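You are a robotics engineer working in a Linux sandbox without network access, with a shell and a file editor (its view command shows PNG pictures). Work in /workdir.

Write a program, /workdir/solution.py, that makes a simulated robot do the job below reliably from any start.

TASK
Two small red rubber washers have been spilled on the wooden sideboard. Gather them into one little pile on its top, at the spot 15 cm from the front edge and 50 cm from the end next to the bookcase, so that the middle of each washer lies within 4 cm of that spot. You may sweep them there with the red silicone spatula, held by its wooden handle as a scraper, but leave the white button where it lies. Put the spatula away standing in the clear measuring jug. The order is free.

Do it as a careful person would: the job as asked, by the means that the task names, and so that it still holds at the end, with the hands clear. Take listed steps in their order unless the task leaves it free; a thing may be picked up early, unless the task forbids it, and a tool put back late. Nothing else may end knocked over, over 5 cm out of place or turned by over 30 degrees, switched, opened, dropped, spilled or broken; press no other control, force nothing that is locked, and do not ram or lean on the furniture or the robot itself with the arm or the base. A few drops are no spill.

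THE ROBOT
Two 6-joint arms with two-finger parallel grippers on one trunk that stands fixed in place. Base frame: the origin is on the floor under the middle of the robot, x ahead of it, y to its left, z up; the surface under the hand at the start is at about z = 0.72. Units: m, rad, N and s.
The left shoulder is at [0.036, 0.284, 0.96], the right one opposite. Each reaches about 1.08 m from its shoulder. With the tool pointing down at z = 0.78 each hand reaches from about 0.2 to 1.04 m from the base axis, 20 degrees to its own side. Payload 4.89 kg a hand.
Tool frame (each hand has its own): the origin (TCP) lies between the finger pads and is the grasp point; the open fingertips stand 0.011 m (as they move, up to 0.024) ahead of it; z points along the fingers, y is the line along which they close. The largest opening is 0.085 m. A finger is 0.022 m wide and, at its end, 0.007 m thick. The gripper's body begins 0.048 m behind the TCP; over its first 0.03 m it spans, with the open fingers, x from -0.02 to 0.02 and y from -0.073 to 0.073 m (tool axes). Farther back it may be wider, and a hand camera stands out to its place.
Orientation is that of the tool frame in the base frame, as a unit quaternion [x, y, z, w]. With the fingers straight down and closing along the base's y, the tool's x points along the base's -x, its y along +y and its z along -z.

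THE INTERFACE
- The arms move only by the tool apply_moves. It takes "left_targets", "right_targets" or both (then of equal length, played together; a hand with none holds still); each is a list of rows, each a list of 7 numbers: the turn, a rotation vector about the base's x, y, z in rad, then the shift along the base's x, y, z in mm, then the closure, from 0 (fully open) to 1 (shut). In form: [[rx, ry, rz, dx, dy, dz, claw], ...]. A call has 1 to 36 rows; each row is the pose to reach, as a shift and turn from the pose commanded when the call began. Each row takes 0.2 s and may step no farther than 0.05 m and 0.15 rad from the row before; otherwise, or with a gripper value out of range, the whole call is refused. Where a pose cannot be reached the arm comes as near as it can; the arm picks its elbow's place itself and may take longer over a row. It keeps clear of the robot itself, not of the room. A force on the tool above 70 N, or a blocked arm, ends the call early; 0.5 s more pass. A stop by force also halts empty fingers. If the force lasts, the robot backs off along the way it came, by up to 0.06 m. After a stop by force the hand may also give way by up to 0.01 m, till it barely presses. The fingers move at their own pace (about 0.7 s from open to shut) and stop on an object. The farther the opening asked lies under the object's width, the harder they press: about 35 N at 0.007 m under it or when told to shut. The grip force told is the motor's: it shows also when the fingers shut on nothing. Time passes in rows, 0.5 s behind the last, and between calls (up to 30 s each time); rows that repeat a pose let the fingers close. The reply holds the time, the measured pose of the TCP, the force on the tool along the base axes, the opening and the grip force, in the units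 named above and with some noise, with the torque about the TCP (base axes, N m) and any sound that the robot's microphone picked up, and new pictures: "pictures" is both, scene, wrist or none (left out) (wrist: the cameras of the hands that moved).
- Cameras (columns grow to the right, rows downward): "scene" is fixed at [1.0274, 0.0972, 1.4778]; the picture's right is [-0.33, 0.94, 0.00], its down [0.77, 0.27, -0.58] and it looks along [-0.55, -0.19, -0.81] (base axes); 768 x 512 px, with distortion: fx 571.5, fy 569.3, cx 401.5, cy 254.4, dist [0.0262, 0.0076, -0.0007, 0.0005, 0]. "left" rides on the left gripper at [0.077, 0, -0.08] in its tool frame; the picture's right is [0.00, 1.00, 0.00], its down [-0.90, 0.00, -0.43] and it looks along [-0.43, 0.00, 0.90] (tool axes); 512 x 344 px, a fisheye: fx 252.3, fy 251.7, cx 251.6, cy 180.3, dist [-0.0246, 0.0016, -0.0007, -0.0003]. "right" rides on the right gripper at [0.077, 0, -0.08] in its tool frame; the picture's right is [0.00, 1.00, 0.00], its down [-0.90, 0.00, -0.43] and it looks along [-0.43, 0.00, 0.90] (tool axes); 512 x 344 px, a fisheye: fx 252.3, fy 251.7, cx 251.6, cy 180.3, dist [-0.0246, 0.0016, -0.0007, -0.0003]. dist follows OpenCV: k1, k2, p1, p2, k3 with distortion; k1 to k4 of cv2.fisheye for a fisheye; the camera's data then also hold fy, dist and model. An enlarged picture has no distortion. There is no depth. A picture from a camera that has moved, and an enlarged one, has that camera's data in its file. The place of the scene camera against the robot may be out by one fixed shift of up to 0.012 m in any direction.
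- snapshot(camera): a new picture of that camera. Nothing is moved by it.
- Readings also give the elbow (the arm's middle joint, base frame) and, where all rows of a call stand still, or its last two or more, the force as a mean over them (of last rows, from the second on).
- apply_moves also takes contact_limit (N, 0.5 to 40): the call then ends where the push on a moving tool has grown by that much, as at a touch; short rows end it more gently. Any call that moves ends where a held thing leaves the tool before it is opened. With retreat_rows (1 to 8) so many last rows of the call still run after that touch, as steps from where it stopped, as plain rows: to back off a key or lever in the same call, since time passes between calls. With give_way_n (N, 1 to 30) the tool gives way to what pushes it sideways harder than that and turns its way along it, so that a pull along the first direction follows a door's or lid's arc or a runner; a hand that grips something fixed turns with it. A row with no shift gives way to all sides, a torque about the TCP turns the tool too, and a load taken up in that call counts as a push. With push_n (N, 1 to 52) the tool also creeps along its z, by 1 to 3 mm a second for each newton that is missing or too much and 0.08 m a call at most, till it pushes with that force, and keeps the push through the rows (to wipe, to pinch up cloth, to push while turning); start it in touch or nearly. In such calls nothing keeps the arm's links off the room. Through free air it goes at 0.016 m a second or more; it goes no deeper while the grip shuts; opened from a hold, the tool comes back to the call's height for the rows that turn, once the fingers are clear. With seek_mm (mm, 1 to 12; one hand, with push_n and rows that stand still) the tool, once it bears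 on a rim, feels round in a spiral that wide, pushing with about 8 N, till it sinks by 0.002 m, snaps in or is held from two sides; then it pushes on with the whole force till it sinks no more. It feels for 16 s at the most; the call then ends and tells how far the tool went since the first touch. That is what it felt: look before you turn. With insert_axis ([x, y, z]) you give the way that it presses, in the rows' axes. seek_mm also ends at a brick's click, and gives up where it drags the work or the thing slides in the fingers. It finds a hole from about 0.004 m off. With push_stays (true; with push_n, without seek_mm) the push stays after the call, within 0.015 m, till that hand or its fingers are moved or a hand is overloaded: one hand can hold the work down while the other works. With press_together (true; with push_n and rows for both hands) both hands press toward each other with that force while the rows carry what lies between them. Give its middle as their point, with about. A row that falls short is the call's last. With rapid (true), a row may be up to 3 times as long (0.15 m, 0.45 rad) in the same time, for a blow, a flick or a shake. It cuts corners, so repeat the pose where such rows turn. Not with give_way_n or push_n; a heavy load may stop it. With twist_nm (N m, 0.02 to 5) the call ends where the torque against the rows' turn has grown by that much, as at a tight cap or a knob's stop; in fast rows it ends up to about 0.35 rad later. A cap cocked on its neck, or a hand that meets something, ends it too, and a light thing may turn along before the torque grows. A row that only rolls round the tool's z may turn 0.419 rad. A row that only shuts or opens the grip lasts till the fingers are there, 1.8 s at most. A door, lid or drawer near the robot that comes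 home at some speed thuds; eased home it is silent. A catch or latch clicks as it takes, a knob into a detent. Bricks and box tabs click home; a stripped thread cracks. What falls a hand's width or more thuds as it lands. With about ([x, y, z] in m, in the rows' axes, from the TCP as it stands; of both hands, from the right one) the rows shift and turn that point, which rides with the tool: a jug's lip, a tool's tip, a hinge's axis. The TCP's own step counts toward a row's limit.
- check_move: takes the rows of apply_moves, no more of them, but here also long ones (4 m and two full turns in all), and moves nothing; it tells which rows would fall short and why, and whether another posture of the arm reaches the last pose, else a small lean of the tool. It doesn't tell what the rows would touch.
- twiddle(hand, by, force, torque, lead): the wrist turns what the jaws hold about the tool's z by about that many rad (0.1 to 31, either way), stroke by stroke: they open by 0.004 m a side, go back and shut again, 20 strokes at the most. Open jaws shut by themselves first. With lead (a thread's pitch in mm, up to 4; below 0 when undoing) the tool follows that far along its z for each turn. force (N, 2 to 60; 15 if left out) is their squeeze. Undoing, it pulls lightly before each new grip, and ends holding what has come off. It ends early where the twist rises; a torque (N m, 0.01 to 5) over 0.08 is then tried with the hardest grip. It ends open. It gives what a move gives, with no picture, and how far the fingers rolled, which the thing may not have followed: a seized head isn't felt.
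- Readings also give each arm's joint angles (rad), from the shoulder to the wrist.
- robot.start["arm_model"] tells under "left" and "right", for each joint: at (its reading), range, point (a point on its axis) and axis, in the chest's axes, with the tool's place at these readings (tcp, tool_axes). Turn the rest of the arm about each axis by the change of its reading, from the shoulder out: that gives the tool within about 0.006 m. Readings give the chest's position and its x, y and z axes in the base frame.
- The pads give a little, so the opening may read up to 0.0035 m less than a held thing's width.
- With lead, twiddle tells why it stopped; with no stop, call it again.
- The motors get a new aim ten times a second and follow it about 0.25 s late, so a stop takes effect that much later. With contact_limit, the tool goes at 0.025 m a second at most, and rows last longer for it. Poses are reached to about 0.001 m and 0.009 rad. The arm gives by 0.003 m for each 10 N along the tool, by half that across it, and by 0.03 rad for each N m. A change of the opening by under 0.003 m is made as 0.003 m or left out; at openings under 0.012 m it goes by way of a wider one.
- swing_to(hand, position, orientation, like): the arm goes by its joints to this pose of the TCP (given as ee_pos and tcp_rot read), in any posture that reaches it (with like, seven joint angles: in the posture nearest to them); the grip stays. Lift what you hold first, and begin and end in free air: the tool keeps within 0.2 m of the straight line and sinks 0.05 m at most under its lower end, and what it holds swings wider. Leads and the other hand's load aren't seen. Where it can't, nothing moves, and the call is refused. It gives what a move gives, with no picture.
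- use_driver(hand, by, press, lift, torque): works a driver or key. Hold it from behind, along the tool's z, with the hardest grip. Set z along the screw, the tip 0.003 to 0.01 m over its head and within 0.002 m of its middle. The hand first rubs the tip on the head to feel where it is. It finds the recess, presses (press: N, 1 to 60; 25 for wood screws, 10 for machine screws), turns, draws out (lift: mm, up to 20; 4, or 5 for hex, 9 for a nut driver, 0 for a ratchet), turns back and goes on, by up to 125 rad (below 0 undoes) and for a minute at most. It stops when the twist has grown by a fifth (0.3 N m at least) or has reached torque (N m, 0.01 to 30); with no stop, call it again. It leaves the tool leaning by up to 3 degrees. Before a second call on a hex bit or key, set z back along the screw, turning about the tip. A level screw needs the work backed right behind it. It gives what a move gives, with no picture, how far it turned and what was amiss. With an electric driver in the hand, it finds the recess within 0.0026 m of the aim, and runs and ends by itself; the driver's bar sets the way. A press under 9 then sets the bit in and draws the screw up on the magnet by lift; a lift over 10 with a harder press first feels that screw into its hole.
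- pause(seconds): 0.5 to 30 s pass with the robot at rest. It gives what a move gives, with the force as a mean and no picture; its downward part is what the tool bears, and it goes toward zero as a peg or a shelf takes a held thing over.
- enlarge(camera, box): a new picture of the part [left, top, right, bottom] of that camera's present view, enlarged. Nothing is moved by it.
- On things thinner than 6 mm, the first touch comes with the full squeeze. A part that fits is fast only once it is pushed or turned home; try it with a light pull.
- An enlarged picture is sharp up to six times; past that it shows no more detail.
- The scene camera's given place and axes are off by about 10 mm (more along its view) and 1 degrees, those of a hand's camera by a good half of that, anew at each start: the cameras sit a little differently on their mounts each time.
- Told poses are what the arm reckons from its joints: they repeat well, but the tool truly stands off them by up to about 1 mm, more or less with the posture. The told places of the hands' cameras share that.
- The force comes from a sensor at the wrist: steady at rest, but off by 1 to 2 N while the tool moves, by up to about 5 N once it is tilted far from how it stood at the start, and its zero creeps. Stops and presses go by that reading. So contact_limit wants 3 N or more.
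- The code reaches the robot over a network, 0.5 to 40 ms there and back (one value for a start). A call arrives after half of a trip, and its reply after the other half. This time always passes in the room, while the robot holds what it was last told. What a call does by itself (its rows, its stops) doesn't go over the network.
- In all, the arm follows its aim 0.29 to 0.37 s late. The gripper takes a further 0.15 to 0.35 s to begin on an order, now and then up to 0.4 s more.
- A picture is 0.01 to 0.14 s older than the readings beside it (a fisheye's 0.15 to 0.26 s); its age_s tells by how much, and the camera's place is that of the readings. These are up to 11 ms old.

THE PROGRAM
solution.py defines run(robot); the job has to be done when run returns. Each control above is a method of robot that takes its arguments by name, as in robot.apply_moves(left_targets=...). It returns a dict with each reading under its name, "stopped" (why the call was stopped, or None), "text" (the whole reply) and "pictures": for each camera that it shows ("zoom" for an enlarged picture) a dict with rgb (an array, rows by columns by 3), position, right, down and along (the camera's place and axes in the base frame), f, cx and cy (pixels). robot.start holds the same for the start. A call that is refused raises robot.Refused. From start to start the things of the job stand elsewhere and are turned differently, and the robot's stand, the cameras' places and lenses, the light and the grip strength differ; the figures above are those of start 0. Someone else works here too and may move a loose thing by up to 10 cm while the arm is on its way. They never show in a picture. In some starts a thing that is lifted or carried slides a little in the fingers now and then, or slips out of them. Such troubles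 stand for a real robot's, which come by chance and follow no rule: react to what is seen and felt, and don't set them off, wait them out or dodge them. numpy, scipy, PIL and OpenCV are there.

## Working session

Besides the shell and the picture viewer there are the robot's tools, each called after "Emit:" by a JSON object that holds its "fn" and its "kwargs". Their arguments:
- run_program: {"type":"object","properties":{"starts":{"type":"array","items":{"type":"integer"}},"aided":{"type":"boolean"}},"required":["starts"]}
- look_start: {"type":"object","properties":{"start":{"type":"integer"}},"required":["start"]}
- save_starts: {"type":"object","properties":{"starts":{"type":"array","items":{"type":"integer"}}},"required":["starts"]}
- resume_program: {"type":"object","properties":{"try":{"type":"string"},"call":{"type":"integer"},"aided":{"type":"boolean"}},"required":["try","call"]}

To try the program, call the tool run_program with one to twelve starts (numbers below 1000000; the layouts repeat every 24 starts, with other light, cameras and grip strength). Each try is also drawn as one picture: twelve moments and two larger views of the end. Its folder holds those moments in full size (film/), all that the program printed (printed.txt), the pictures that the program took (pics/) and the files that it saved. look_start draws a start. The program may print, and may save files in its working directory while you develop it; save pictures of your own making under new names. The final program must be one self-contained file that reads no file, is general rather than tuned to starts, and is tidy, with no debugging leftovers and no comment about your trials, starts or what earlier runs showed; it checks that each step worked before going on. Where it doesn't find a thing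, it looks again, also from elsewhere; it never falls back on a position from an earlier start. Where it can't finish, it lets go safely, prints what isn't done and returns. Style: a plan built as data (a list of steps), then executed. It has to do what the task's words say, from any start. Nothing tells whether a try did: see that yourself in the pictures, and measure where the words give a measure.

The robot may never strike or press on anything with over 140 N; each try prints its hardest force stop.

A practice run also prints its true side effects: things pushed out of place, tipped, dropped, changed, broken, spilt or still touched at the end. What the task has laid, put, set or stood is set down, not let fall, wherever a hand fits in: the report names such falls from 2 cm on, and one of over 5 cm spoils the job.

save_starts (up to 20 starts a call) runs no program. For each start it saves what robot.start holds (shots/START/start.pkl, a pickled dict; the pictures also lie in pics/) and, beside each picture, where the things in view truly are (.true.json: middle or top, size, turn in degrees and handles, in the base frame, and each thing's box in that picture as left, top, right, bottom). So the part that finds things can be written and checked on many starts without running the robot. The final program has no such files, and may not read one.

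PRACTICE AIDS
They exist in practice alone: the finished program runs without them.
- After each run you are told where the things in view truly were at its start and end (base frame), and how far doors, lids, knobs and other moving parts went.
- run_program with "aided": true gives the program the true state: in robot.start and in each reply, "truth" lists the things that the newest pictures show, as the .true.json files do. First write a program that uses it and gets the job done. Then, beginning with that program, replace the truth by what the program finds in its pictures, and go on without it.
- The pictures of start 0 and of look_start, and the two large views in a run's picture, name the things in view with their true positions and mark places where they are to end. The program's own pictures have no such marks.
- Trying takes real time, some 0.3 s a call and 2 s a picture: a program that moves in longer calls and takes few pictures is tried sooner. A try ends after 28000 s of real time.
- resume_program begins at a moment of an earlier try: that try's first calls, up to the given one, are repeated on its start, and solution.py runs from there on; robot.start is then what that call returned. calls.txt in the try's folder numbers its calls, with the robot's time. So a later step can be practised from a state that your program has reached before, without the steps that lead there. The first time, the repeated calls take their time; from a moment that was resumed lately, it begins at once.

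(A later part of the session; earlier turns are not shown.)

```bash
cd /workdir && cat src/p5_spatula.py
```

```text
# ---------------------------------------------------------------------------- handling the spatula

# To sweep, the left hand pinches the handle near its end, nearly in line with it. The fingers get
# round the handle like that where it stands out over the front edge.
SCRAPER_ANGLE, SCRAPER_LENGTHS, OVERHANG = np.radians(27), (0.222, 0.229, 0.236), 0.042
HOVER = 0.035

Grip = namedtuple('Grip', 'hand hold twist cost', defaults=(np.eye(4), 0))
Grip.__doc__ = """A way to take the spatula. Where the fingers come down askew, they turn it by twist."""


def scraper_grips(job):
    return [Grip(job.left, hold_of(SCRAPER_ANGLE, length)) for length in SCRAPER_LENGTHS]


def carrying_grips(job):
    """Ways to pinch the handle where it lies on the top, with the fingertips just clear of that."""
    angles = np.radians([30, 45, 60, 75, 90, 105, 120, 135, -60, -75, -90, -105, -120, -135, -150])
    grips = []
    for hand, angle, length in itertools.product(job.hands, angles, (0.122, 0.145, 0.17, 0.2, 0.23)):
        hold = hold_of(angle, length)
        face = np.sign(angle) * hold[:3, 0]
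        upright, leaning = abs(np.sin(angle)), abs(np.cos(angle))
        reach = (fingertip(2 * HANDLE_HALF_WIDTH) - PAD_MIDDLE[2]) * upright + 0.011 * leaning
        rise = reach + 0.001 - SPATULA_THICKNESS / 2
        cost = 3 * length + 0.5 * leaning ** 2 + (0.3 if hand is job.right else 0)
        grips.append(Grip(hand, pose_of(hold[:3, 3] - rise * face, face, hold[:3, 2]), cost=cost))
    return grips


def grip_room(grip, spatulas):
    """The room left for taking or laying the spatula at these poses with this grip."""
    tools = np.reshape(spatulas, (-1, 4, 4)) @ np.linalg.inv(grip.hold)
    left = grip.hand.room_left(tools, ('spatula',), opening=HANDLE_OPENING, hold=None)
    return np.where(grip.hand.arm.reaches(shifted(tools, HOVER * UP)), left, -np.inf)


def lies_clear(room, spatulas):
    """For each of these poses, whether the spatula lies clear of everything else there."""
    return room.clearances(placed(spatulas, spatula_balls()), ('spatula', 'sideboard')).min(-1) > 0.012


def fitted(room, grip):
    """The grip with the least twist at which it can take the spatula where that lies, or None."""
    angles = np.radians([0, 11, -11, 22, -22])
    axes = np.column_stack([0 * angles, np.sin(angles), np.cos(angles)])
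    twists = pose_of((grip.hold[:3, 3] @ grip.hold[:3, 2]) * (axes - [0, 0, 1]), [1, 0, 0], axes)
    spatulas = room.spatula @ twists
    fits = (grip_room(grip, spatulas) > 0.002) & (lies_clear(room, spatulas) | (angles == 0))
    best = np.argmax(fits)
    return grip._replace(twist=twists[best], cost=grip.cost + 3 * abs(angles[best])) if fits[best] else None


def places_at_edge(job):
    """Poses with the handle out over the front edge, where the left hand can take it for sweeping."""
    board, grip = job.room.board, scraper_grips(job)[0]
    u, slant = grid(np.arange(0.2, 1.0, 0.025), np.radians(np.arange(-45, 46, 9)))
    angle = azimuth(board.backward) + slant
    places = lying(board.at(u, -OVERHANG) + (SCRAPER_LENGTHS[0] - BLADE_MIDDLE) * heading(angle), angle)
    places = places[lies_clear(job.room, places)]
    left = np.min([grip_room(grip, turned(places, slack)) for slack in (-0.04, 0, 0.04)], 0)
    roll = job.left.arm.roll(places @ np.linalg.inv(grip.hold))
    return places[(left > 0.004) & (np.abs(roll) < Arm.ROLL - 0.1)]


def places_on_top(room):
    """Poses with all of the spatula on the top."""
    u, v, angle = grid(np.arange(0.3, 0.95, 0.06), (0.05, 0.11, 0.17, 0.23), np.radians(np.arange(0, 360, 20)))
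    places = lying(room.board.at(u, v), angle)
    ends = carry(places, np.array([[0, 0, 0], [0, 0, -SPATULA_LENGTH]]))
    return places[(room.board.inset(ends).min(-1) > 0.02) & lies_clear(room, places)]


def plan_carry(job):
    """A grip and a place to carry the spatula to: the front edge, or a stop on the way there."""
    room, grips, edge = job.room, carrying_grips(job), places_at_edge(job)
    now = [grip for grip in (fitted(room, grip) for grip in grips) if grip is not None]

    def costs(some_grips, places):
        return np.array([np.where(grip_room(grip, places) > 0, grip.cost, np.inf)
                         for grip in some_grips]).reshape(len(some_grips), len(places))

    def best_carry(places, onward):
        """Tries the likeliest pairs of grip and place, and prefers one with a low way between."""
        bounds = costs(now, places) + onward + effort(places, room.spatula)
        order, best, plan = bounds.copy(), np.inf, None
        for _ in range(min(np.isfinite(bounds).sum(), 14)):
            row, column = np.unravel_index(np.argmin(order), order.shape)
            grip, place = now[row], places[column]
            ends = shifted(np.stack([room.spatula @ grip.twist, place]) @ np.linalg.inv(grip.hold), HOVER * UP)
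            if bounds[row, column] < best:
                way = grip.hand.route(*ends, ('spatula',), hold=grip.hold, opening=2 * HANDLE_HALF_WIDTH)
                cost = np.inf if way is None else bounds[row, column] + 3 * (way[:, 2, 3].max() - ends[1, 2, 3])
                best, plan = min((best, plan), (cost, (grip, place)), key=lambda item: item[0])
            order[row] += 0.1
            order[:, column] += 0.02
            order[row, column] = np.inf
        return plan

    slant = np.arccos(np.clip(edge[:, :3, 2] @ room.board.backward, -1, 1))
    plan = best_carry(edge, 0.4 * slant)
    if plan is None:
        stops = places_on_top(room)
        stops = stops[effort(stops, room.spatula) > 0.08]
        onward = [grip for grip, row in zip(grips, costs(grips, edge)) if np.isfinite(row).any()]
        plan = best_carry(stops, costs(onward, stops).min(0, initial=np.inf))
    if plan is None:
        raise Setback('no way was found to bring the spatula to the front edge')
    return plan


def pick_up(job, grip):
    """Take the spatula with this grip; tells False where a look from close by shows it elsewhere."""
    room, hand, expected = job.room, grip.hand, job.room.spatula
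    to_tool = grip.twist @ np.linalg.inv(grip.hold)
    hand.open_to(HANDLE_OPENING + 0.025 * abs(grip.twist[1, 2]))
    heights = shifted(expected @ to_tool, np.array([0.1, 0.07, HOVER])[:, None] * UP)
    hand.travel(heights[hand.room_left(heights) > 0])
    if 'spatula' not in job.look(hand):
        job.miss('spatula')
    if effort(room.spatula, expected) > 0.02 or grip_room(grip, room.spatula @ grip.twist)[0] < -0.004:
        return False
    tool = room.spatula @ to_tool
    hand.move(shifted(tool, 0.03 * UP))
    if hand.move(tool, 0.004, limit=5) and effort(hand.pose, tool) > 0.003:
        raise Setback('the fingers met something on the way to the spatula')
    hand.open_to(0)
    if not hand.pinches():
        raise Setback('the fingers missed the spatula')
    hand.hold, room.spatula = grip.hold, None
    hand.move(shifted(hand.pose, HOVER * UP), 0.015)
    return True


def lay_down(job, hand, places):
    """Lay the spatula at the first of these places that the hand gets to, and look at it."""
    hand.travel(shifted(np.reshape(places, (-1, 4, 4)) @ np.linalg.inv(hand.hold), HOVER * UP))
    above = hand.pose
    hand.move(shifted(above, np.array([0.01 - HOVER, -HOVER])[:, None] * UP), (0.005, 0.0025), limit=6)
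    spatula, hand.hold = hand.pose @ hand.hold, None
    job.room.spatula = lying(spatula[:3, 3] - BLADE_MIDDLE * spatula[:3, 2], azimuth(spatula[:3, 2]))
    hand.open_to(HANDLE_OPENING)
    hand.move(shifted(above, 0.01 * UP), 0.015)
    job.confirm('spatula', hand, carry(job.room.spatula, np.array([[0, 0, 0], [0, 0, -0.15]])))


def holder(job):
    return next((hand for hand in job.hands if hand.hold is not None), None)


def put_down(job):
    """Lay the spatula at the front edge or, failing that, handle last wherever the top is bare."""
    hand, choices = holder(job), []
    for places, slope in ((places_at_edge(job), 0), (places_on_top(job.room), 0.07)):
        places = pose_of(places[:, :3, 3], UP, places[:, :3, 2] - slope * UP)
        places = places[grip_room(Grip(hand, hand.hold), places) > 0]
        choices.extend(places[np.argsort(hand.arm.toil(hand.pose, places @ np.linalg.inv(hand.hold)))[:4]])
    lay_down(job, hand, choices)


def take_spatula(job):
    """Take the spatula for sweeping or, where it doesn't lie right for that, lay it better."""
    if holder(job):
        put_down(job)
        return
    for grip in scraper_grips(job):
        if grip_room(grip, job.room.spatula)[0] > 0.002:
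            pick_up(job, grip)
            return
    grip, place = plan_carry(job)
    if pick_up(job, grip):
        lay_down(job, grip.hand, place)
```

```bash
cd /workdir && cat src/p3_motion.py
```

```text
# ---------------------------------------------------------------------------- moving among the things

class Room:
    """What is known of the sideboard and of the things on it. The washers are named 0 and 1."""

    MARGINS = {'sideboard': 0.0, 'spatula': 0.002, 'button': 0.005, 0: 0.002, 1: 0.002}

    def __init__(self):
        self.board = self.button = self.metronome = self.jug = self.jug_handle = self.spatula = None
        self.washers = {}
        self.missing = {0, 1, 'spatula', 'jug'}
        self.surveyed = self.stowed = False

    @property
    def spot(self):
        return self.board.at(*SPOT)

    def distances(self, points):
        """For each obstacle by name, how far the points are from it."""
        local, depth = self.board.local(points), self.board.depth
        found = {'trunk': box_distance(points, *Arm.BEAM), 'wall': depth + 0.005 - local[..., 1]}
        if not self.surveyed:
            found['unseen'] = box_distance(local, (-2, 0, -1), (2, depth, 0.24))
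            return found
        found['sideboard'] = np.minimum(box_distance(local, (0, 0, -1), (2, depth, 0)),
                                        box_distance(local, (0, -0.04, -1), (2, 0, -0.07)))
        found['bookcase'] = box_distance(local, (-2, BOOKCASE_FRONT, -1), (BOOKCASE_SIDE, 2, 2))
        for name, place in [*self.washers.items(), ('button', self.button)]:
            if place is not None:
                found[name] = column_distance(points, place, (WASHER_RADIUS,) * 2, (-1, WASHER_HEIGHT / 2))
        if self.metronome is not None:
            found['metronome'] = self._from_metronome(local - self.board.local(self.metronome))
        if self.jug is not None:
            found['jug'] = self._from_jug(points)
        if self.stowed:
            found['spatula'] = column_distance(points, self.jug, (0.05, 0.11), (JUG_HEIGHT, SPATULA_LENGTH))
        elif self.spatula is not None:
            inside = (points - self.spatula[:3, 3]) @ self.spatula[:3, :3]
            half = SPATULA_THICKNESS / 2
            found['spatula'] = np.minimum(*(
                box_distance(inside, (-half, -width, -length), (half, width, 0)) for width, length in
                ((BLADE_HALF_WIDTH, BLADE_LENGTH), (HANDLE_HALF_WIDTH, SPATULA_LENGTH))))
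        return found

    @staticmethod
    def _from_metronome(local):
        """The tapered case, with the rod and its catch in front and the key at the side."""
        half = np.interp(local[..., 2], (0, METRONOME_HEIGHT), (METRONOME_HALF_FOOT, METRONOME_HALF_TOP))
        high = np.stack([half, half, np.full_like(half, METRONOME_HEIGHT)], -1)
        return np.min([box_distance(local, -high, high),
                       box_distance(local, (-0.015, -0.068, 0.05), (0.015, 0, 0.20)),
                       box_distance(local, (-0.020, -0.087, 0.05), (0.020, 0, 0.075)),
                       box_distance(local, (-0.085, -0.015, 0.015), (0, 0.015, 0.045))], 0)

    def _from_jug(self, points):
        """The body with its spout and handle; a handle that wasn't made out may be on any side."""
        body = column_distance(points, self.jug, (JUG_FOOT_RADIUS, JUG_RIM_RADIUS + 0.002), (0, JUG_HEIGHT))
        if self.jug_handle is None:
            return np.minimum(body, column_distance(points, self.jug, (0.107, 0.107), (0.035, JUG_HEIGHT)))
        inside = (points - self.jug) @ pose_of(self.jug, heading(self.jug_handle), UP)[:3, :3]
        return np.min([body, box_distance(inside, (0, -0.014, 0.035), (0.107, 0.014, 0.135)),
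                       box_distance(inside, (-0.072, -0.014, 0.12), (0, 0.014, JUG_HEIGHT))], 0)

    def clearances(self, balls, ignore=()):
        """The room that sets of balls leave beyond each obstacle's margin, along a new last axis."""
        return np.stack([(distance - balls[..., 3]).min(-1) - self.MARGINS.get(name, 0.012)
                         for name, distance in self.distances(balls[..., :3]).items()
                         if name not in ignore], -1)

    def exposure(self, spatulas):
        """From 0 to about 1, how badly the spatula would land if it fell from these poses.

        It topples over a flat side, and needs a stretch of bare top there.
        """
        tip, axis = spatulas[..., :3, 3], spatulas[..., :3, 2]
        height = np.maximum(np.minimum(tip, tip - SPATULA_LENGTH * axis)[..., 2] - TOP_Z, 0)
        sides = heading(np.add.outer((-np.pi / 2, np.pi / 2), azimuth(spatulas[..., :3, 1])))
        stretch = 0.11 + 0.11 * np.abs(axis[..., 2]) + 0.3 * height
        u, v, _ = np.moveaxis(self.board.local(tip + stretch[..., None] * sides), -1, 0)
        off_the_top, on_the_wall = 0.25 - np.minimum(u, v) / 0.04, (v + 0.06 - self.board.depth) / 0.04
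        harm = np.maximum(np.clip(off_the_top, 0, 1), 0.5 * np.clip(on_the_wall, 0, 1))
        for place, radius, weight in ((self.metronome, 0.12, 1.0), (self.jug, 0.085, 0.4)):
            if place is not None:
                nearest = np.clip(np.sum((place - tip) * sides, -1, keepdims=True), 0.05, SPATULA_LENGTH)
                harm = np.maximum(harm, weight * np.clip((radius - gap(tip + nearest * sides, place)) / 0.03, 0, 1))
        chance = np.clip(0.5 - 5 * np.sum(sides * axis, -1), 0, 1)
        return np.sum(chance * harm, 0) + height


class Hand:
    """One arm with its gripper. While it holds the spatula, hold is the spatula's pose in the tool frame."""

    def __init__(self, name, job):
        self.name, self.job, self.arm = name, job, Arm(name, job.readings)
        self.opening, self.hold = FULL_OPENING, None
        picture = job.readings['pictures'][name]
        self.camera = np.linalg.inv(self.pose) @ pose_of(picture['position'], picture['right'], picture['along'])

    def reading(self, name):
        return np.array(self.job.readings[f'{self.name}_{name}'])

    @property
    def pose(self):
        axes = Rotation.from_quat(self.reading('tcp_rot')).as_matrix()
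        return pose_of(self.reading('ee_pos'), axes[:, 0], axes[:, 2])

    @property
    def tip(self):
        """Where the held spatula's tip is."""
        return (self.pose @ self.hold)[:3, 3]

    @property
    def pivot(self):
        """What goes straight in a move, in the tool frame: the scraper's tip, or else the TCP."""
        return self.hold if self.holds_as_scraper() else np.eye(4)

    @property
    def other(self):
        return next(hand for hand in self.job.hands if hand is not self)

    def balls(self, poses, **state):
        """Balls that fill the arm and its load at these poses; the state may give another opening or hold."""
        hold = state.get('hold', self.hold)
        balls = self.arm.balls(poses, state.get('opening', self.reading('grip_width')))
        return balls if hold is None else np.concatenate([balls, placed(poses @ hold, spatula_balls())], -2)

    def clearances(self, poses, ignore=(), **state):
        """The room left to each obstacle and to the other, parked arm, along a new last axis."""
        balls, other = self.balls(poses, **state), self.other.arm.balls(self.other.arm.parked(), FULL_OPENING)
        apart = (cdist(balls[..., :3].reshape(-1, 3), other[:, :3]) - other[:, 3]).min(1)
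        apart = (apart.reshape(balls.shape[:-1]) - balls[..., 3]).min(-1, keepdims=True)
        return np.concatenate([self.job.room.clearances(balls, ignore), apart - 0.03], -1)

    def room_left(self, poses, ignore=(), **state):
        """The least clearance at each pose; minus infinity where the pose is out of reach."""
        left = np.where(self.arm.reaches(poses), 0.0, -np.inf)
        within = np.isfinite(left)
        if within.any():
            left[within] = self.clearances(poses[within], ignore, **state).min(-1)
        return left

    def exposure(self, poses):
        return np.zeros(poses.shape[:-2]) if self.hold is None else self.job.room.exposure(poses @ self.hold)

    def leg_costs(self, poses, **state):
        """For the leg between any two of these poses: how long it takes, and more where a load is exposed."""
        hold, toil = state.get('hold', self.hold), 0.05 + self.arm.toil(poses[:, None], poses)
        if hold is None:
            return toil
        first, last = np.triu_indices(len(poses), 1)
        on_the_way = self.arm.between(poses[first], poses[last], (0.1, 0.3, 0.5, 0.7, 0.9), self.pivot)
        exposure = np.zeros_like(toil)
        exposure[first, last] = self.job.room.exposure(on_the_way @ hold).mean(0)
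        return toil * (1 + 25 * (exposure + exposure.T))

    def stops_around(self, start, end):
        """Poses that a way might lead through: above and beside the straight one."""
        along, backward, _ = self.job.room.board.axes
        stops = []
        for pose in self.arm.between(start, end, (0, 0.5, 1), self.pivot):
            inward = unit(level(self.arm.base - pose[:3, 3]))
            shifts = [up * (UP + share * inward) for up in (0.03, 0.08, 0.16, 0.26) for share in (0, 0.6)]
            shifts += [up * UP + 0.06 * side for up in (0, 0.16) for side in (along, -along, backward, -backward)]
            stops.extend(shifted(pose, np.array([*shifts, 0.12 * inward, -0.08 * pose[:3, 2]])))
        return np.array(stops)

    def stops_over_top(self, start, end):
        """More such poses for the scraper: low over the top, and leaning toward one of its flat sides."""
        board, ends = self.job.room.board, np.stack([start, end]) @ self.hold
        u, v = grid([*board.local(ends[:, :3, 3])[:, 0], 0.45, 0.65], (0.12, 0.26))
        tips = np.concatenate([ends[:, :3, 3], board.at(u, v, 0.03)])
        quarter, lean = grid(np.arange(4) * np.pi / 2, (-0.2, 0.2))
        faces = heading(azimuth(board.along) + quarter)
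        x, z = np.concatenate([ends[:, :3, 0], faces]), np.concatenate([ends[:, :3, 2], lean[:, None] * faces - UP])
        return pose_of(tips[:, None], x, z).reshape(-1, 4, 4) @ np.linalg.inv(self.hold)

    def route(self, start, end, ignore=(), **state):
        """Waypoints of a short way with room to spare, or None. A load is kept low and away from the edges."""
        def is_free(nodes, least, first, last):
            poses = self.arm.way(nodes[first], nodes[last], self.pivot, 0.012, 0.05)
            return (np.all(self.arm.reaches(poses) | (effort(poses, start) < 0.015))
                    and np.all(self.clearances(poses, ignore, **state) >= least))

        stops = self.stops_around(start, end)
        if self.holds_as_scraper():
            stops = np.concatenate([stops, self.stops_over_top(start, end)])
        at_ends = self.clearances(np.stack([start, end]), ignore, **state).min(0) - 0.003
        for spare in (0.014, 0.004):
            least = np.minimum(at_ends, spare)
            free = self.arm.reaches(stops) & np.all(self.clearances(stops, ignore, **state) >= least, -1)
            nodes = np.concatenate([[start], stops[free], [end]])
            path = cheapest_path(self.leg_costs(nodes, **state), functools.partial(is_free, nodes, least),
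                                 np.exp(-effort(nodes[:, None], nodes) / 0.08))
            if path is not None:
                return nodes[path]
        return None

    def move(self, waypoints, step=0.04, limit=None):
        """Go straight from waypoint to waypoint; with a force limit, tell whether a touch ended it."""
        waypoints, rows = np.reshape(waypoints, (-1, 4, 4)), []
        for start, end, shift in zip([self.pose, *waypoints], waypoints, np.broadcast_to(step, len(waypoints))):
            rows += [*self.arm.way(start, end, self.pivot, shift, 0.13), end]
        rows = np.array(rows + rows[-1:])
        while len(rows):
            count = np.argmax(np.append(turn_between(rows[:36], self.pose) > 2.8, True))
            part, rows = rows[:count], rows[count:]
            turns = Rotation.from_matrix(part[:, :3, :3] @ self.pose[:3, :3].T).as_rotvec()
            shifts = 1000 * (part[:, :3, 3] - self.pose[:3, 3])
            stopped = self._play(np.hstack([turns, shifts]), **({'contact_limit': limit} if limit else {}))
            if self.hold is not None and not self.pinches():
                self.hold = None
                self.job.room.missing.add('spatula')
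                raise Setback('the spatula slipped out of the fingers')
            if stopped and limit:
                return True
            if stopped or effort(self.pose, part[-1]) > 0.012:
                raise Setback(f'the {self.name} arm did not get through: {stopped}')
        return False

    def travel(self, poses):
        """Travel to this pose, or to the first of these poses that a way leads to."""
        self.other.park()
        self._find_way(poses)

    def _find_way(self, poses):
        for pose in np.reshape(poses, (-1, 4, 4))[:8]:
            if effort(self.pose, pose) < 0.002:
                return
            waypoints = self.route(self.pose, pose)
            if waypoints is not None:
                self.move(waypoints, 0.04 if self.hold is None else 0.02)
                return
        raise Setback(f'there is no free way for the {self.name} arm')

    def park(self):
        if not self.is_parked():
            self._find_way(self.arm.parked())

    def is_parked(self):
        return effort(self.pose, self.arm.parked()) < 0.01

    def open_to(self, opening):
        if opening != self.opening:
            self.opening = opening
            self._play(np.zeros((2, 6)))

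    def pinches(self):
        """Whether the fingers stand as far apart as the handle is wide."""
        return abs(self.reading('grip_width') - 2 * HANDLE_HALF_WIDTH) < 0.007

    def holds_as_scraper(self):
        """Whether it has the handle near its end and nearly in line, with enough of it between the pads."""
        return (self.hold is not None and self.hold[2, 2] > np.cos(np.radians(42)) and self.hold[0, 0] > 0
                and 0.195 < held_length(self.hold) < SPATULA_LENGTH - 0.014)

    def _play(self, rows, **options):
        rows = np.column_stack([rows, np.full(len(rows), 1 - self.opening / FULL_OPENING)]).tolist()
        return self.job.call('apply_moves', **{f'{self.name}_targets': rows}, **options)['stopped']
```

```bash
cd /workdir && cat src/p6_sweep.py src/p7_plan.py
```

```text
# ---------------------------------------------------------------------------- sweeping

# The blade skims just over the top with its tip trailing a little, so that it rides up rather than
# digs in where a washer sticks. A stroke's style is the blade's tilt, the face that pushes, and how
# far behind the washer it comes down.
Style = namedtuple('Style', 'tilt face behind cost')
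STYLES = [Style(np.radians(tilt), face, behind, tilt_cost + face_cost + behind_cost)
          for tilt, tilt_cost in ((-6, 0), (3, 0.6))
          for face, face_cost in ((1, 0), (-1, 0.08))
          for behind, behind_cost in ((0.028, 0), (0.022, 0.05))]
SKIM, BLADE_HOVER, BLADE_TO_WASHER, WASHERS_APART = (0.0007, 0.0007), 0.022, 0.0155, 0.026
LONGEST_STROKE, LONGEST_PUSH, PUSH_STEP = 0.1, 0.022, 0.005
EXPOSURE_WEIGHT = 8

Stroke = namedtuple('Stroke', 'cost style blade target')
Stroke.__doc__ = """A straight stroke: the blade's pose at its start, and where the washer is to go."""


def blade_paths(room, washer, target):
    """For each style: the blade's poses along a stroke, and its cost, which is high where they are exposed."""
    washer, target = washer[..., None, None, :], target[..., None, None, :]
    way, length = unit(level(target - washer)), gap(target, washer)[..., 0]
    tilt, face, behind, cost = np.array(STYLES).T[..., None, None]
    part = np.linspace(0, 1, 4)[:, None]
    tips = level((1 - part) * (washer - behind * way) + part * (target - BLADE_TO_WASHER * way)) + TOP_Z * UP
    blades = pose_of(tips, face * way, np.sin(tilt) * way - np.cos(tilt) * UP)
    exposed = 1 + EXPOSURE_WEIGHT * room.exposure(blades).mean(-1)
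    return blades, (1 + length / LONGEST_STROKE) / 2 * (cost.ravel() + 0.06 * exposed) + length * exposed


def best_stroke(job, name, washer, target):
    """The best stroke from here to the target that the arm can make, or None."""
    hand = job.left
    blades, cost = blade_paths(job.room, washer, target)
    tools = shifted((blades @ np.linalg.inv(hand.hold))[:, :, None], np.array([0.001, BLADE_HOVER])[:, None] * UP)
    cost += 0.1 * hand.arm.toil(hand.pose, tools[:, 0, 1])
    cost += 0.15 * np.array([job.stalls[style.tilt, style.face] for style in STYLES])
    cost[~hand.arm.reaches(tools).all((1, 2)) | (job.room.board.inset(blades[:, 0, :3, 3]) < 0.002)] = np.inf
    for index in np.argsort(cost)[:np.isfinite(cost).sum()]:
        if hand.room_left(tools[index, 0], (name,)).min() > 0 and hand.room_left(tools[index, 1:], (0, 1)).min() > 0:
            return Stroke(cost[index], STYLES[index], blades[index, 0], target)
    return None


def strokes_along(job, name, washer, target):
    """The strokes that take a washer straight to the target, or None."""
    line = np.linspace(washer, target, 30)
    if any(distance.min() < min(distance[0], WASHER_RADIUS + 0.008) - 1e-4 for obstacle, distance
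           in job.room.distances(line).items() if obstacle in ('jug', 'metronome', 'button')):
        return None
    stops = np.linspace(washer, target, int(np.ceil(gap(washer, target) / LONGEST_STROKE)) + 1)
    strokes = list(itertools.takewhile(bool, (best_stroke(job, name, *part) for part in zip(stops, stops[1:]))))
    return strokes if len(strokes) == len(stops) - 1 else None


def pushed_along(other, washer, targets):
    """Where the other washer ends when this one is swept straight to each target."""
    way = unit(level(targets - washer))
    ahead = np.sum((other - washer) * way, -1)
    aside = np.abs(np.cross(way, other - washer)[..., 2])
    front = gap(targets, washer) + np.sqrt(np.maximum(WASHERS_APART ** 2 - aside ** 2, 0))
    caught = (ahead > -0.03) & (aside < BLADE_HALF_WIDTH + 0.008)
    return other + np.where(caught, np.maximum(front - ahead, 0), 0)[..., None] * way


def plan_stroke(job, name):
    """The first stroke on the best way to the pile: straight, or round one corner."""
    room, washer = job.room, job.room.washers[name]
    spot, other = level(room.spot) + washer[2] * UP, room.washers.get(1 - name, washer + 1)
    radius, angle = grid((0.005, 0.01, 0.015, 0.02), np.radians(np.arange(0, 360, 30)))
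    goals = spot + radius[:, None] * heading(angle)
    corners = top_cells(room.board, 0.02, WASHER_HEIGHT / 2).reshape(-1, 3)
    out, back = gap(corners, washer), gap(corners, spot)
    corners = corners[(room.board.inset(corners) > 0.045) & (out > 0.025) & (back > 0.04)
                      & (out + back < gap(washer, spot) + 0.3)]

    def ways_from(start, count):
        """The best goals from this place, each with how untidy it leaves the pile."""
        moved = pushed_along(other, start, goals)
        partner = moved if gap(other, spot) < 0.06 else goals + WASHERS_APART * unit(level(other - spot))
        untidy = (gap(goals, spot) ** 2 + gap(partner, spot) ** 2) / 0.004 + 3 * gap(moved, other)
        untidy[gap(goals, start) < 0.006] = np.inf
        return [(untidy[index], goals[index]) for index in np.argsort(untidy)[:count]]

    ways = [(untidy, [washer, goal]) for untidy, goal in ways_from(washer, 12)]
    ways += [(untidy + 0.2 + 3 * gap(pushed_along(other, washer, corner), other), [washer, corner, goal])
             for corner in corners for untidy, goal in ways_from(corner, 2)]
    bounds = [extra + blade_paths(room, np.array(way[:-1]), np.array(way[1:]))[1].min(-1).sum() for extra, way in ways]
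    best, first, tries = np.inf, None, 0
    for index in np.argsort(bounds):
        if bounds[index] > best or tries > 15:
            break
        extra, way = ways[index]
        legs = list(itertools.takewhile(bool, (strokes_along(job, name, *leg) for leg in zip(way, way[1:]))))
        cost = extra + sum(stroke.cost for leg in legs for stroke in leg)
        if len(legs) == len(way) - 1 and cost < best:
            best, first = cost, legs[0][0]._replace(target=way[1])
        tries += first is not None
    if first is None:
        raise Setback('no way was found to sweep a washer to the spot')
    return first


def set_blade_down(hand, blade):
    """Feel for the top, which also tells how far the spatula stands out of the fingers."""
    tools = shifted(blade @ np.linalg.inv(hand.hold), np.array([0.006, -0.015])[:, None] * UP)
    touched = hand.move(tools, (0.004, 0.001), limit=3)
    height = hand.tip[2] - TOP_Z
    hand.hold = shifted(hand.hold, height * hand.hold[:3, 2])
    if not touched or height > 0.012:
        raise Setback('the blade did not find the top where it should be')


def next_push(job, name, stroke, way):
    """The tool's poses for a push on toward the target, and the washer's shift; None if it can't go on.

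    The blade first backs off, and is set right in its tilt and height, with its middle behind the washer.
    """
    hand, washer = job.left, job.room.washers[name]
    offset, remaining = level(washer - hand.tip), level(stroke.target - washer)
    ahead, aside = offset @ way, offset - (offset @ way) * way
    if (not 0.006 < ahead < 0.045 or np.linalg.norm(aside) > 0.02
            or remaining @ way < max(0.9 * np.linalg.norm(remaining), 0.005)):
        return None
    advance = remaining / np.ceil(np.linalg.norm(remaining) / LONGEST_PUSH)
    back = min(ahead - BLADE_TO_WASHER - 0.004, 0) * way
    heights = np.linspace(*SKIM, 5)[:, None] + TOP_Z
    for centring in (aside, 0 * aside):
        tips = level(hand.tip + centring + np.linspace(back, (ahead - BLADE_TO_WASHER) * way + advance, 5))
        tools = pose_of(tips + heights * UP, stroke.blade[:3, 0], stroke.blade[:3, 2]) @ np.linalg.inv(hand.hold)
        if hand.room_left(shifted(tools, 0.002 * UP), (0, 1)).min() > -0.005:
            return [shifted(hand.pose, back), tools[0], tools[-1]], advance
    return None


def strays(job):
    """The washers that are still to be swept, the nearest to the spot first."""
    room = job.room
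    allowed = 0.027 if job.rounds[sweep] < 10 else SPOT_RADIUS - 0.008
    away = {name: gap(place, room.spot) for name, place in room.washers.items() if name not in room.missing}
    return sorted((name for name in away if away[name] > allowed), key=away.get)


def gathered(job):
    room = job.room
    return not room.missing & {0, 1} and all(gap(place, room.spot) < SPOT_RADIUS - 0.004
                                             for place in room.washers.values())


def sweep(job):
    """Set the blade down behind a washer, and push for as long as the washer is seen in front of it."""
    hand, room, name = job.left, job.room, strays(job)[0]
    job.stalls[sweep] += 1
    if job.stalls[sweep] % 5 == 0:
        put_down(job)
        raise Setback('the strokes get nowhere, so the spatula is taken anew')
    stroke, start = plan_stroke(job, name), room.washers[name]
    way = unit(level(stroke.target - start))
    job.stalls[stroke.style.tilt, stroke.style.face] += 1
    hand.travel(shifted(stroke.blade @ np.linalg.inv(hand.hold), BLADE_HOVER * UP))
    job.look(hand)
    if gap(room.washers[name], start) > 0.007 or not hand.holds_as_scraper():
        return
    set_blade_down(hand, stroke.blade)
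    touched_with, seen, going = hand.hold, {name}, True
    while going and (push := next_push(job, name, stroke, way)):
        before = room.washers[name]
        if not hand.move(push[0], PUSH_STEP, limit=4):
            room.washers[name] = before + push[1]
        seen = job.look(hand)
        going = name in seen and gap(room.washers[name], before) > 0.003 and effort(hand.hold, touched_with) < 0.04
    hand.move(shifted(hand.pose, np.array([0.002, BLADE_HOVER])[:, None] * UP - 0.008 * way), 0.012)
    if name not in seen and name not in job.look(hand):
        job.confirm(name, hand, room.washers[name])
    if gap(room.washers[name], start) > min(0.3 * gap(start, stroke.target), 0.012):
        job.stalls.clear()


# ---------------------------------------------------------------------------- putting the spatula away

JUG_LEAN = np.radians(20)


def ways_into_jug(job):
    """For each way to lean the spatula into the jug, best first: the tool's poses from above to the floor."""
    hand, foot = job.left, job.room.jug
    swing, face = grid(np.radians(np.arange(-180, 180, 15)), (-1, 1))
    away = heading(azimuth(foot - hand.arm.base) + swing)[:, None]
    part = np.linspace(0, 1, 5)[:, None]
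    tips = foot + 0.02 * part * away + ((JUG_HEIGHT + 0.025) * (1 - part) + JUG_FLOOR * part) * UP
    axis = np.sin(JUG_LEAN) * away - np.cos(JUG_LEAN) * UP
    tools = pose_of(tips, face[:, None, None] * away, axis) @ np.linalg.inv(hand.hold)
    drawn_back = shifted(tools[:, -1], -0.1 * tools[:, -1, :3, 2])
    good = ((hand.room_left(tools, ('jug', 'sideboard')).min(1) > 0.005)
            & (hand.room_left(drawn_back, ('jug', 'sideboard')) > 0))
    cost = hand.arm.toil(hand.pose, tools[:, 0]) + 2.5 * hand.exposure(tools[:, 0])
    return tools[good][np.argsort(cost[good])]


def stand_in_jug(job):
    """Lean the spatula into the jug till it touches the floor, let go, and draw the hand back."""
    hand, room = job.left, job.room
    pile_stood = gathered(job)
    job.confirm('jug', hand, room.jug + JUG_WATER * UP, ('jug',))
    ways = ways_into_jug(job)
    if len(ways) == 0:
        raise Setback('no way was found into the jug')
    if gathered(job) < pile_stood:
        return
    hand.travel(ways[:, 0])
    above, *_, floor = ways[np.argmin(effort(ways[:, 0], hand.pose))]
    touched = hand.move([above, shifted(floor, 0.012 * UP), shifted(floor, -0.02 * UP)], (0.005, 0.005, 0.0015), limit=3)
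    job.look(hand)
    stands = touched and hand.tip[2] < TOP_Z + 0.025 and gap(hand.tip, room.jug) < JUG_FOOT_RADIUS
    if not stands or gathered(job) < pile_stood:
        hand.move(above, 0.01)
        raise Setback('a washer has been moved' if stands else 'the blade did not come to the floor of the jug')
    hand.hold, room.stowed = None, True
    hand.open_to(HANDLE_OPENING)
    hand.move(shifted(hand.pose, -0.1 * hand.pose[:3, 2]), 0.012)
    job.confirm('spatula', hand, room.jug + JUG_WATER * UP, ('jug',))


def clear_hands(job):
    """Raise the hands out of the way, after a last look at the pile."""
    try:
        if not job.left.is_parked():
            job.look_at(job.left, job.room.spot)
    finally:
        for hand in job.hands:
            hand.park()


def recover(job):
    """After a setback, open empty fingers and lift off whatever they were near."""
    for hand in job.hands:
        if hand.hold is None and hand.opening == 0:
            hand.open_to(HANDLE_OPENING)
        lifted = shifted(hand.pose, 0.03 * UP)
        if (job.room.surveyed and not hand.is_parked() and hand.arm.reaches(lifted)
                and hand.room_left(hand.pose[None])[0] < 0.012):
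            hand.move(lifted, 0.012)


# ---------------------------------------------------------------------------- the plan

Step = namedtuple('Step', 'goal action ready done rounds')

PLAN = [
    Step('measure the sideboard', survey, rounds=3,
         ready=lambda job: True,
         done=lambda job: job.room.surveyed),
    Step('find the washers, the spatula and the jug', search, rounds=20,
         ready=lambda job: job.room.surveyed,
         done=lambda job: not job.room.missing),
    Step('take the spatula by its handle', take_spatula, rounds=18,
         ready=lambda job: not job.room.missing & {'spatula', 'jug'} and not given_up(job, stand_in_jug),
         done=lambda job: job.left.holds_as_scraper() or job.room.stowed),
    Step('sweep the washers together at the spot', sweep, rounds=40,
         ready=lambda job: job.left.holds_as_scraper(),
         done=lambda job: not strays(job)),
    Step('stand the spatula in the jug', stand_in_jug, rounds=8,
         ready=lambda job: job.left.hold is not None,
         done=lambda job: job.room.stowed),
    Step('let go of the spatula', put_down, rounds=3,
         ready=lambda job: True,
         done=lambda job: not holder(job)),
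    Step('clear the hands', clear_hands, rounds=3,
         ready=lambda job: job.room.surveyed and not holder(job),
         done=lambda job: all(hand.is_parked() for hand in job.hands)),
]


def given_up(job, action):
    return any(step.action is action and job.rounds[action] >= step.rounds for step in PLAN)


def next_step(job):
    """The first step that can be taken and isn't done, or None."""
    return next((step for step in PLAN
                 if not given_up(job, step.action) and step.ready(job) and not step.done(job)), None)


def run(robot):
    job = Job(robot)
    while step := next_step(job):
        job.rounds[step.action] += 1
        try:
            step.action(job)
        except Setback as setback:
            print(f'Trying to {step.goal}: {setback}.')
            with contextlib.suppress(Setback):
                recover(job)
    results = {'the washers lie at the spot': job.room.surveyed and gathered(job),
               'the spatula stands in the jug': job.room.stowed and 'spatula' not in job.room.missing,
               'the hands are clear': all(hand.is_parked() for hand in job.hands)}
    for result, holds in results.items():
        print('Done:' if holds else 'Not done:', result)
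```

```bash
cd /workdir && cat src/p4_looking.py; cat /tmp/t130.py; cat dev/ed.py; cat dev/mockall.sh
```

```text
# ---------------------------------------------------------------------------- looking

class Job:
    """The robot, its latest readings, and what it has seen."""

    def __init__(self, robot):
        self.robot, self.readings, self.room = robot, dict(robot.start), Room()
        self.left, self.right = self.hands = [Hand(name, self) for name in HANDS]
        self.errors = {camera: np.zeros(6) for camera in CAMERAS}
        self.first_views = [self.view(*shot) for shot in robot.start['pictures'].items()]
        self.rounds, self.stalls = Counter(), Counter()

    def call(self, control, **arguments):
        try:
            reply = getattr(self.robot, control)(**arguments)
        except self.robot.Refused as refusal:
            raise Setback(f'a call was refused: {refusal}') from refusal
        self.readings.update(reply)
        return reply

    def view(self, camera, picture=None):
        picture = picture or self.call('snapshot', camera=camera)['pictures'][camera]
        body = np.vstack([hand.arm.balls(hand.pose, hand.reading('grip_width')) for hand in self.hands])
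        return View(camera, picture, self.errors, body)

    def look(self, hand):
        """Take pictures with this hand's camera and the scene camera; gives the names of what is seen."""
        views = [self.view(hand.name), self.view('scene')]
        if hand.holds_as_scraper():
            holds = (find_hold(view, hand.pose, held_length(hand.hold)) for view in views)
            hand.hold = next((hold for hold in holds if hold is not None), hand.hold)
        return self.note(views)

    def look_at(self, hand, points, through=()):
        """Bring the hand's camera to another place, where it has these points in clear view, and look."""
        points = np.reshape(points, (-1, 3))
        bearings = np.radians(np.arange(0, 360, 30))
        turns = np.concatenate([turned(hand.pose, bearings), pose_of(UP, heading(bearings), -UP)])
        right, down, distance = grid((-0.4, 0, 0.4), (-0.55, -0.2, 0.1), (0.25, 0.32, 0.4, 0.5))
        sights = carry(hand.camera, distance[:, None] * unit(np.column_stack([right, down, 1 + 0 * down])))
        nudges = np.column_stack(grid((-0.06, 0, 0.06), (-0.06, 0, 0.06), (0, 0.04, 0.08)))
        poses = shifted(turns[:, None], points.mean(0) - carry(turns, sights)).reshape(-1, 4, 4)
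        poses = np.concatenate([shifted(hand.pose, nudges), poses])
        poses = poses[(hand.room_left(poses) > 0.012) & (effort(poses, hand.pose) > 0.03)]
        poses = poses[self.in_view(hand, poses, points, through)]
        sight = (poses @ hand.camera)[:, :3, 3] - points.mean(0)
        coarseness = np.sum(sight ** 2, -1) / sight[:, 2]
        hand.travel(poses[np.argsort(hand.arm.toil(hand.pose, poses) + coarseness + 2 * hand.exposure(poses))])
        return self.look(hand)

    def in_view(self, hand, poses, points, through):
        """For each pose, whether the camera sees all the points from above, with nothing between."""
        cameras = poses @ hand.camera
        x, y, z = np.moveaxis(carry(np.linalg.inv(cameras), points), -1, 0)
        sights = points - cameras[:, None, :3, 3]
        good = (np.abs(x) < z) & (np.abs(y) < 0.66 * z) & (unit(sights)[..., 2] < -0.6)
        body = hand.balls(poses, hold=None if 'spatula' in through else hand.hold)[:, None]
        offsets = body[..., :3] - cameras[:, None, None, :3, 3]
        part = np.clip(np.sum(offsets * sights[:, :, None], -1) / np.sum(sights ** 2, -1)[..., None], 0, 1)
        passing = np.linalg.norm(offsets - part[..., None] * sights[:, :, None], axis=-1)
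        own = np.linalg.norm(offsets, axis=-1) < body[..., 3] + 0.02
        good &= np.all(own | (passing > 1.2 * body[..., 3] + 0.018 * part), -1)
        rays = points[:, None] - np.linspace(0.06, 0.9, 15)[:, None] * sights[:, :, None]
        for name, distance in self.room.distances(rays).items():
            if name in {'jug', 'metronome', 'bookcase', 'trunk'} - set(through):
                good &= distance.min(-1) > 0.008
        return good.all(-1)

    def note(self, views):
        """Bring the places of the things up to date; gives the names of what these views show."""
        room = self.room
        seen = self._note_washers(views) | self._note_jug(views)
        if all(hand.hold is None for hand in self.hands):
            seen |= self._note_spatula(views)
        room.metronome = self._place_of(views, metronome_solid(room.board), room.metronome)[0]
        whites = [(view, place) for view in views for place in find_discs(view, room.board, WHITE)]
        for (_, place), *others in cluster(whites, 0.012):
            if others and (room.button is None or gap(place, room.button) < MOVED_AT_MOST):
                room.button = place
                break
        room.missing -= seen
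        return seen

    def _note_washers(self, views):
        room = self.room
        reds = [(view, place) for view in views for place in find_discs(view, room.board, RED)]
        sightings = [group[0] for group in cluster(reds, 0.014)][:6]

        def misfit(name, sighting):
            if sighting is None:
                return MOVED_AT_MOST
            distance = gap(sighting[1], room.washers[name]) if name in room.washers else 0
            return min(distance, 0.9 * MOVED_AT_MOST) if name in room.missing else distance

        pair = min(itertools.permutations(sightings + [None, None], 2),
                   key=lambda pair: misfit(0, pair[0]) + misfit(1, pair[1]))
        seen = {name: sighting for name, sighting in enumerate(pair) if sighting is not None}
        for name, (view, place) in seen.items():
            if name in room.missing or view.grain(place) < 0.0022 or gap(place, room.washers[name]) > 0.008:
                room.washers[name] = place
        return set(seen)

    def _place_of(self, views, solid, last, lost=False):
        """Where a solid thing stands now, and whether the views show it. While hidden, it stays where it was."""
        place, match = (None, 0) if last is None else fit_solid(views, solid, last)
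        if match < 0.55 and (lost or last is None or shows_solid(views, solid, last)):
            other, other_match = find_solid(views, self.room.board, solid, None if lost else last)
            if other_match > max(match + 0.12, 0.45):
                place, match = other, other_match
        return (place, True) if match > 0.42 else (last, False)

    def _note_jug(self, views):
        room, last = self.room, self.room.jug
        room.jug, seen = self._place_of(views, jug_solid(), last, 'jug' in room.missing)
        if seen and (room.jug_handle is None or gap(room.jug, last) > 0.015):
            room.jug_handle = find_jug_handle(views, room.jug)
        return {'jug'} if seen else set()

    def _note_spatula(self, views):
        room = self.room
        if room.jug is not None:
            reds = np.array([red_in_jug(view, room.board, room.jug) for view in views])
            if np.sum(reds > 0.15) >= (1 if room.stowed else 2) and not np.any(reds < 0.15):
                room.stowed = True
                return {'spatula'}
        poses = (find_spatula(some, room.board, room.spatula) for some in (views, views[:1]))
        pose = next((pose for pose in poses if pose is not None), None)
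        if pose is None:
            return set()
        room.spatula, room.stowed = pose, False
        return {'spatula'}

    def confirm(self, name, hand, points, through=()):
        """Look at a thing from elsewhere, twice if need be, and have it searched for unless it is seen."""
        if not any(name in self.look_at(hand, points, through) for _ in range(2)):
            self.miss(name)

    def miss(self, name):
        self.room.missing.add(name)
        raise Setback(f'{"a washer" if name in (0, 1) else "the " + name} is not where it was')


# Places for the left hand over the top, as u, v and the angle by which its camera looks toward the end.
OUTLOOKS = ((0.85, 0.08, 0.0), (0.70, 0.10, 1.2), (0.48, 0.00, 0.0), (0.42, 0.08, -1.2), (0.28, 0.00, 0.4))


def go_to_outlook(job, number):
    """Bring the left hand to an outlook; each time round, they lie a little elsewhere."""
    board, hand = job.room.board, job.left
    lap, index = divmod(number, len(OUTLOOKS))
    u, v, angle = np.add(OUTLOOKS[index], np.sin(2.0 * lap) * np.array([0.06, 0.04, 0.5]))
    pose = pose_of(board.at(u, v, 0.33), -heading(azimuth(board.backward) - angle), -UP)
    inward, up = grid(np.arange(0, 0.3, 0.02), (0, 0.04, 0.08, 0.12))
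    shifts = inward[:, None] * unit(level(hand.arm.base - pose[:3, 3])) + up[:, None] * UP
    poses = shifted(pose, shifts[np.argsort(inward + up)])
    hand.travel(poses[hand.room_left(poses) > 0.025])


def survey(job):
    """Raise both hands, look over the top from several sides, and measure it."""
    room = job.room
    for hand in (job.right, job.left):
        if not hand.is_parked():
            hand.move([shifted(hand.pose, max(TOP_Z + 0.38 - hand.pose[2, 3], 0) * UP), hand.arm.parked()])
    views = [job.view(camera) for camera in CAMERAS]
    room.board = rough_sideboard(job.first_views + views)
    room.board = find_end(job.first_views + views, room.board)
    for index in range(len(OUTLOOKS)):
        go_to_outlook(job, (job.rounds[survey] - 1) * len(OUTLOOKS) + index)
        views.append(job.view('left'))
    calibrate(views, room.board, job.errors)
    room.board = fit_edges(views, find_end(views, room.board))
    job.note(views)
    room.surveyed = True


def search(job):
    """Look for what is missing from another side, with the hands free."""
    if holder(job):
        put_down(job)
    go_to_outlook(job, job.rounds[search] + 1)
    job.look(job.left)


src=open('/workdir/dev/mock.py').read().split("if __name__=='__main__'")[0]; exec(src)
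np.set_printoptions(legacy='1.25',suppress=True,linewidth=200)
log=pickle.load(open('/workdir/runs/032_start130/log.pkl','rb')); st=log[-1][2]['state']; F=Fake(10); job=Job(F); r=job.room
for k,v in st.items():
    if k not in('board','errors','holds'): setattr(r,k,v)
r.board=Sideboard(st['board']['corner'],st['board']['backward'],st['board']['depth']); b=F.board; L=lambda p:(1000*b.local(p)).round()
print('board',L(r.board.corner),r.board.depth,np.degrees(azimuth(r.board.along)-azimuth(b.along)))
print('spat',L(r.spatula[:3,3]),L(F.spatula[:3,3]),(b.axes@r.spatula[:3,2]).round(3),(b.axes@F.spatula[:3,2]).round(3)); print('jug',L(r.jug),L(F.jug),r.jug_handle,F.jug_handle,'btn',L(r.button))
def fits(r):
    for g in carrying_grips(job):
        f=fitted(r,g)
        if f: print('  ',g.hand.name,round(np.degrees(np.arctan2(g.hold[0,2],g.hold[2,2]))),round(held_length(g.hold),3),'tw',round(np.degrees(np.arcsin(f.twist[1,2]))),grip_room(f,r.spatula@f.twist).round(4))
fits(r); print('true'); r.spatula=F.spatula; r.board=b; r.jug_handle=F.jug_handle; fits(r)
import re
def sub(path, old, new, count=1):
    s=open(path).read(); assert s.count(old)>=1,(path,old[:60]); open(path,'w').write(s.replace(old,new,count))
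def between(path, a, b, new):
    s=open(path).read(); i=s.index(a); j=s.index(b,i) if b else len(s); open(path,'w').write(s[:i]+new+s[j:])
cd /workdir; export OMP_NUM_THREADS=1; (python3 dev/mock.py $(seq 0 11 | sed "s/$/$1/") > /tmp/m1a.txt &  python3 dev/mock.py $(seq 12 23 | sed "s/$/$1/") > /tmp/m1b.txt; wait); cat /tmp/m1a.txt /tmp/m1b.txt | sed 's/|.*L0.22[0-9]/|/' | cut -c1-${2:-170}
```

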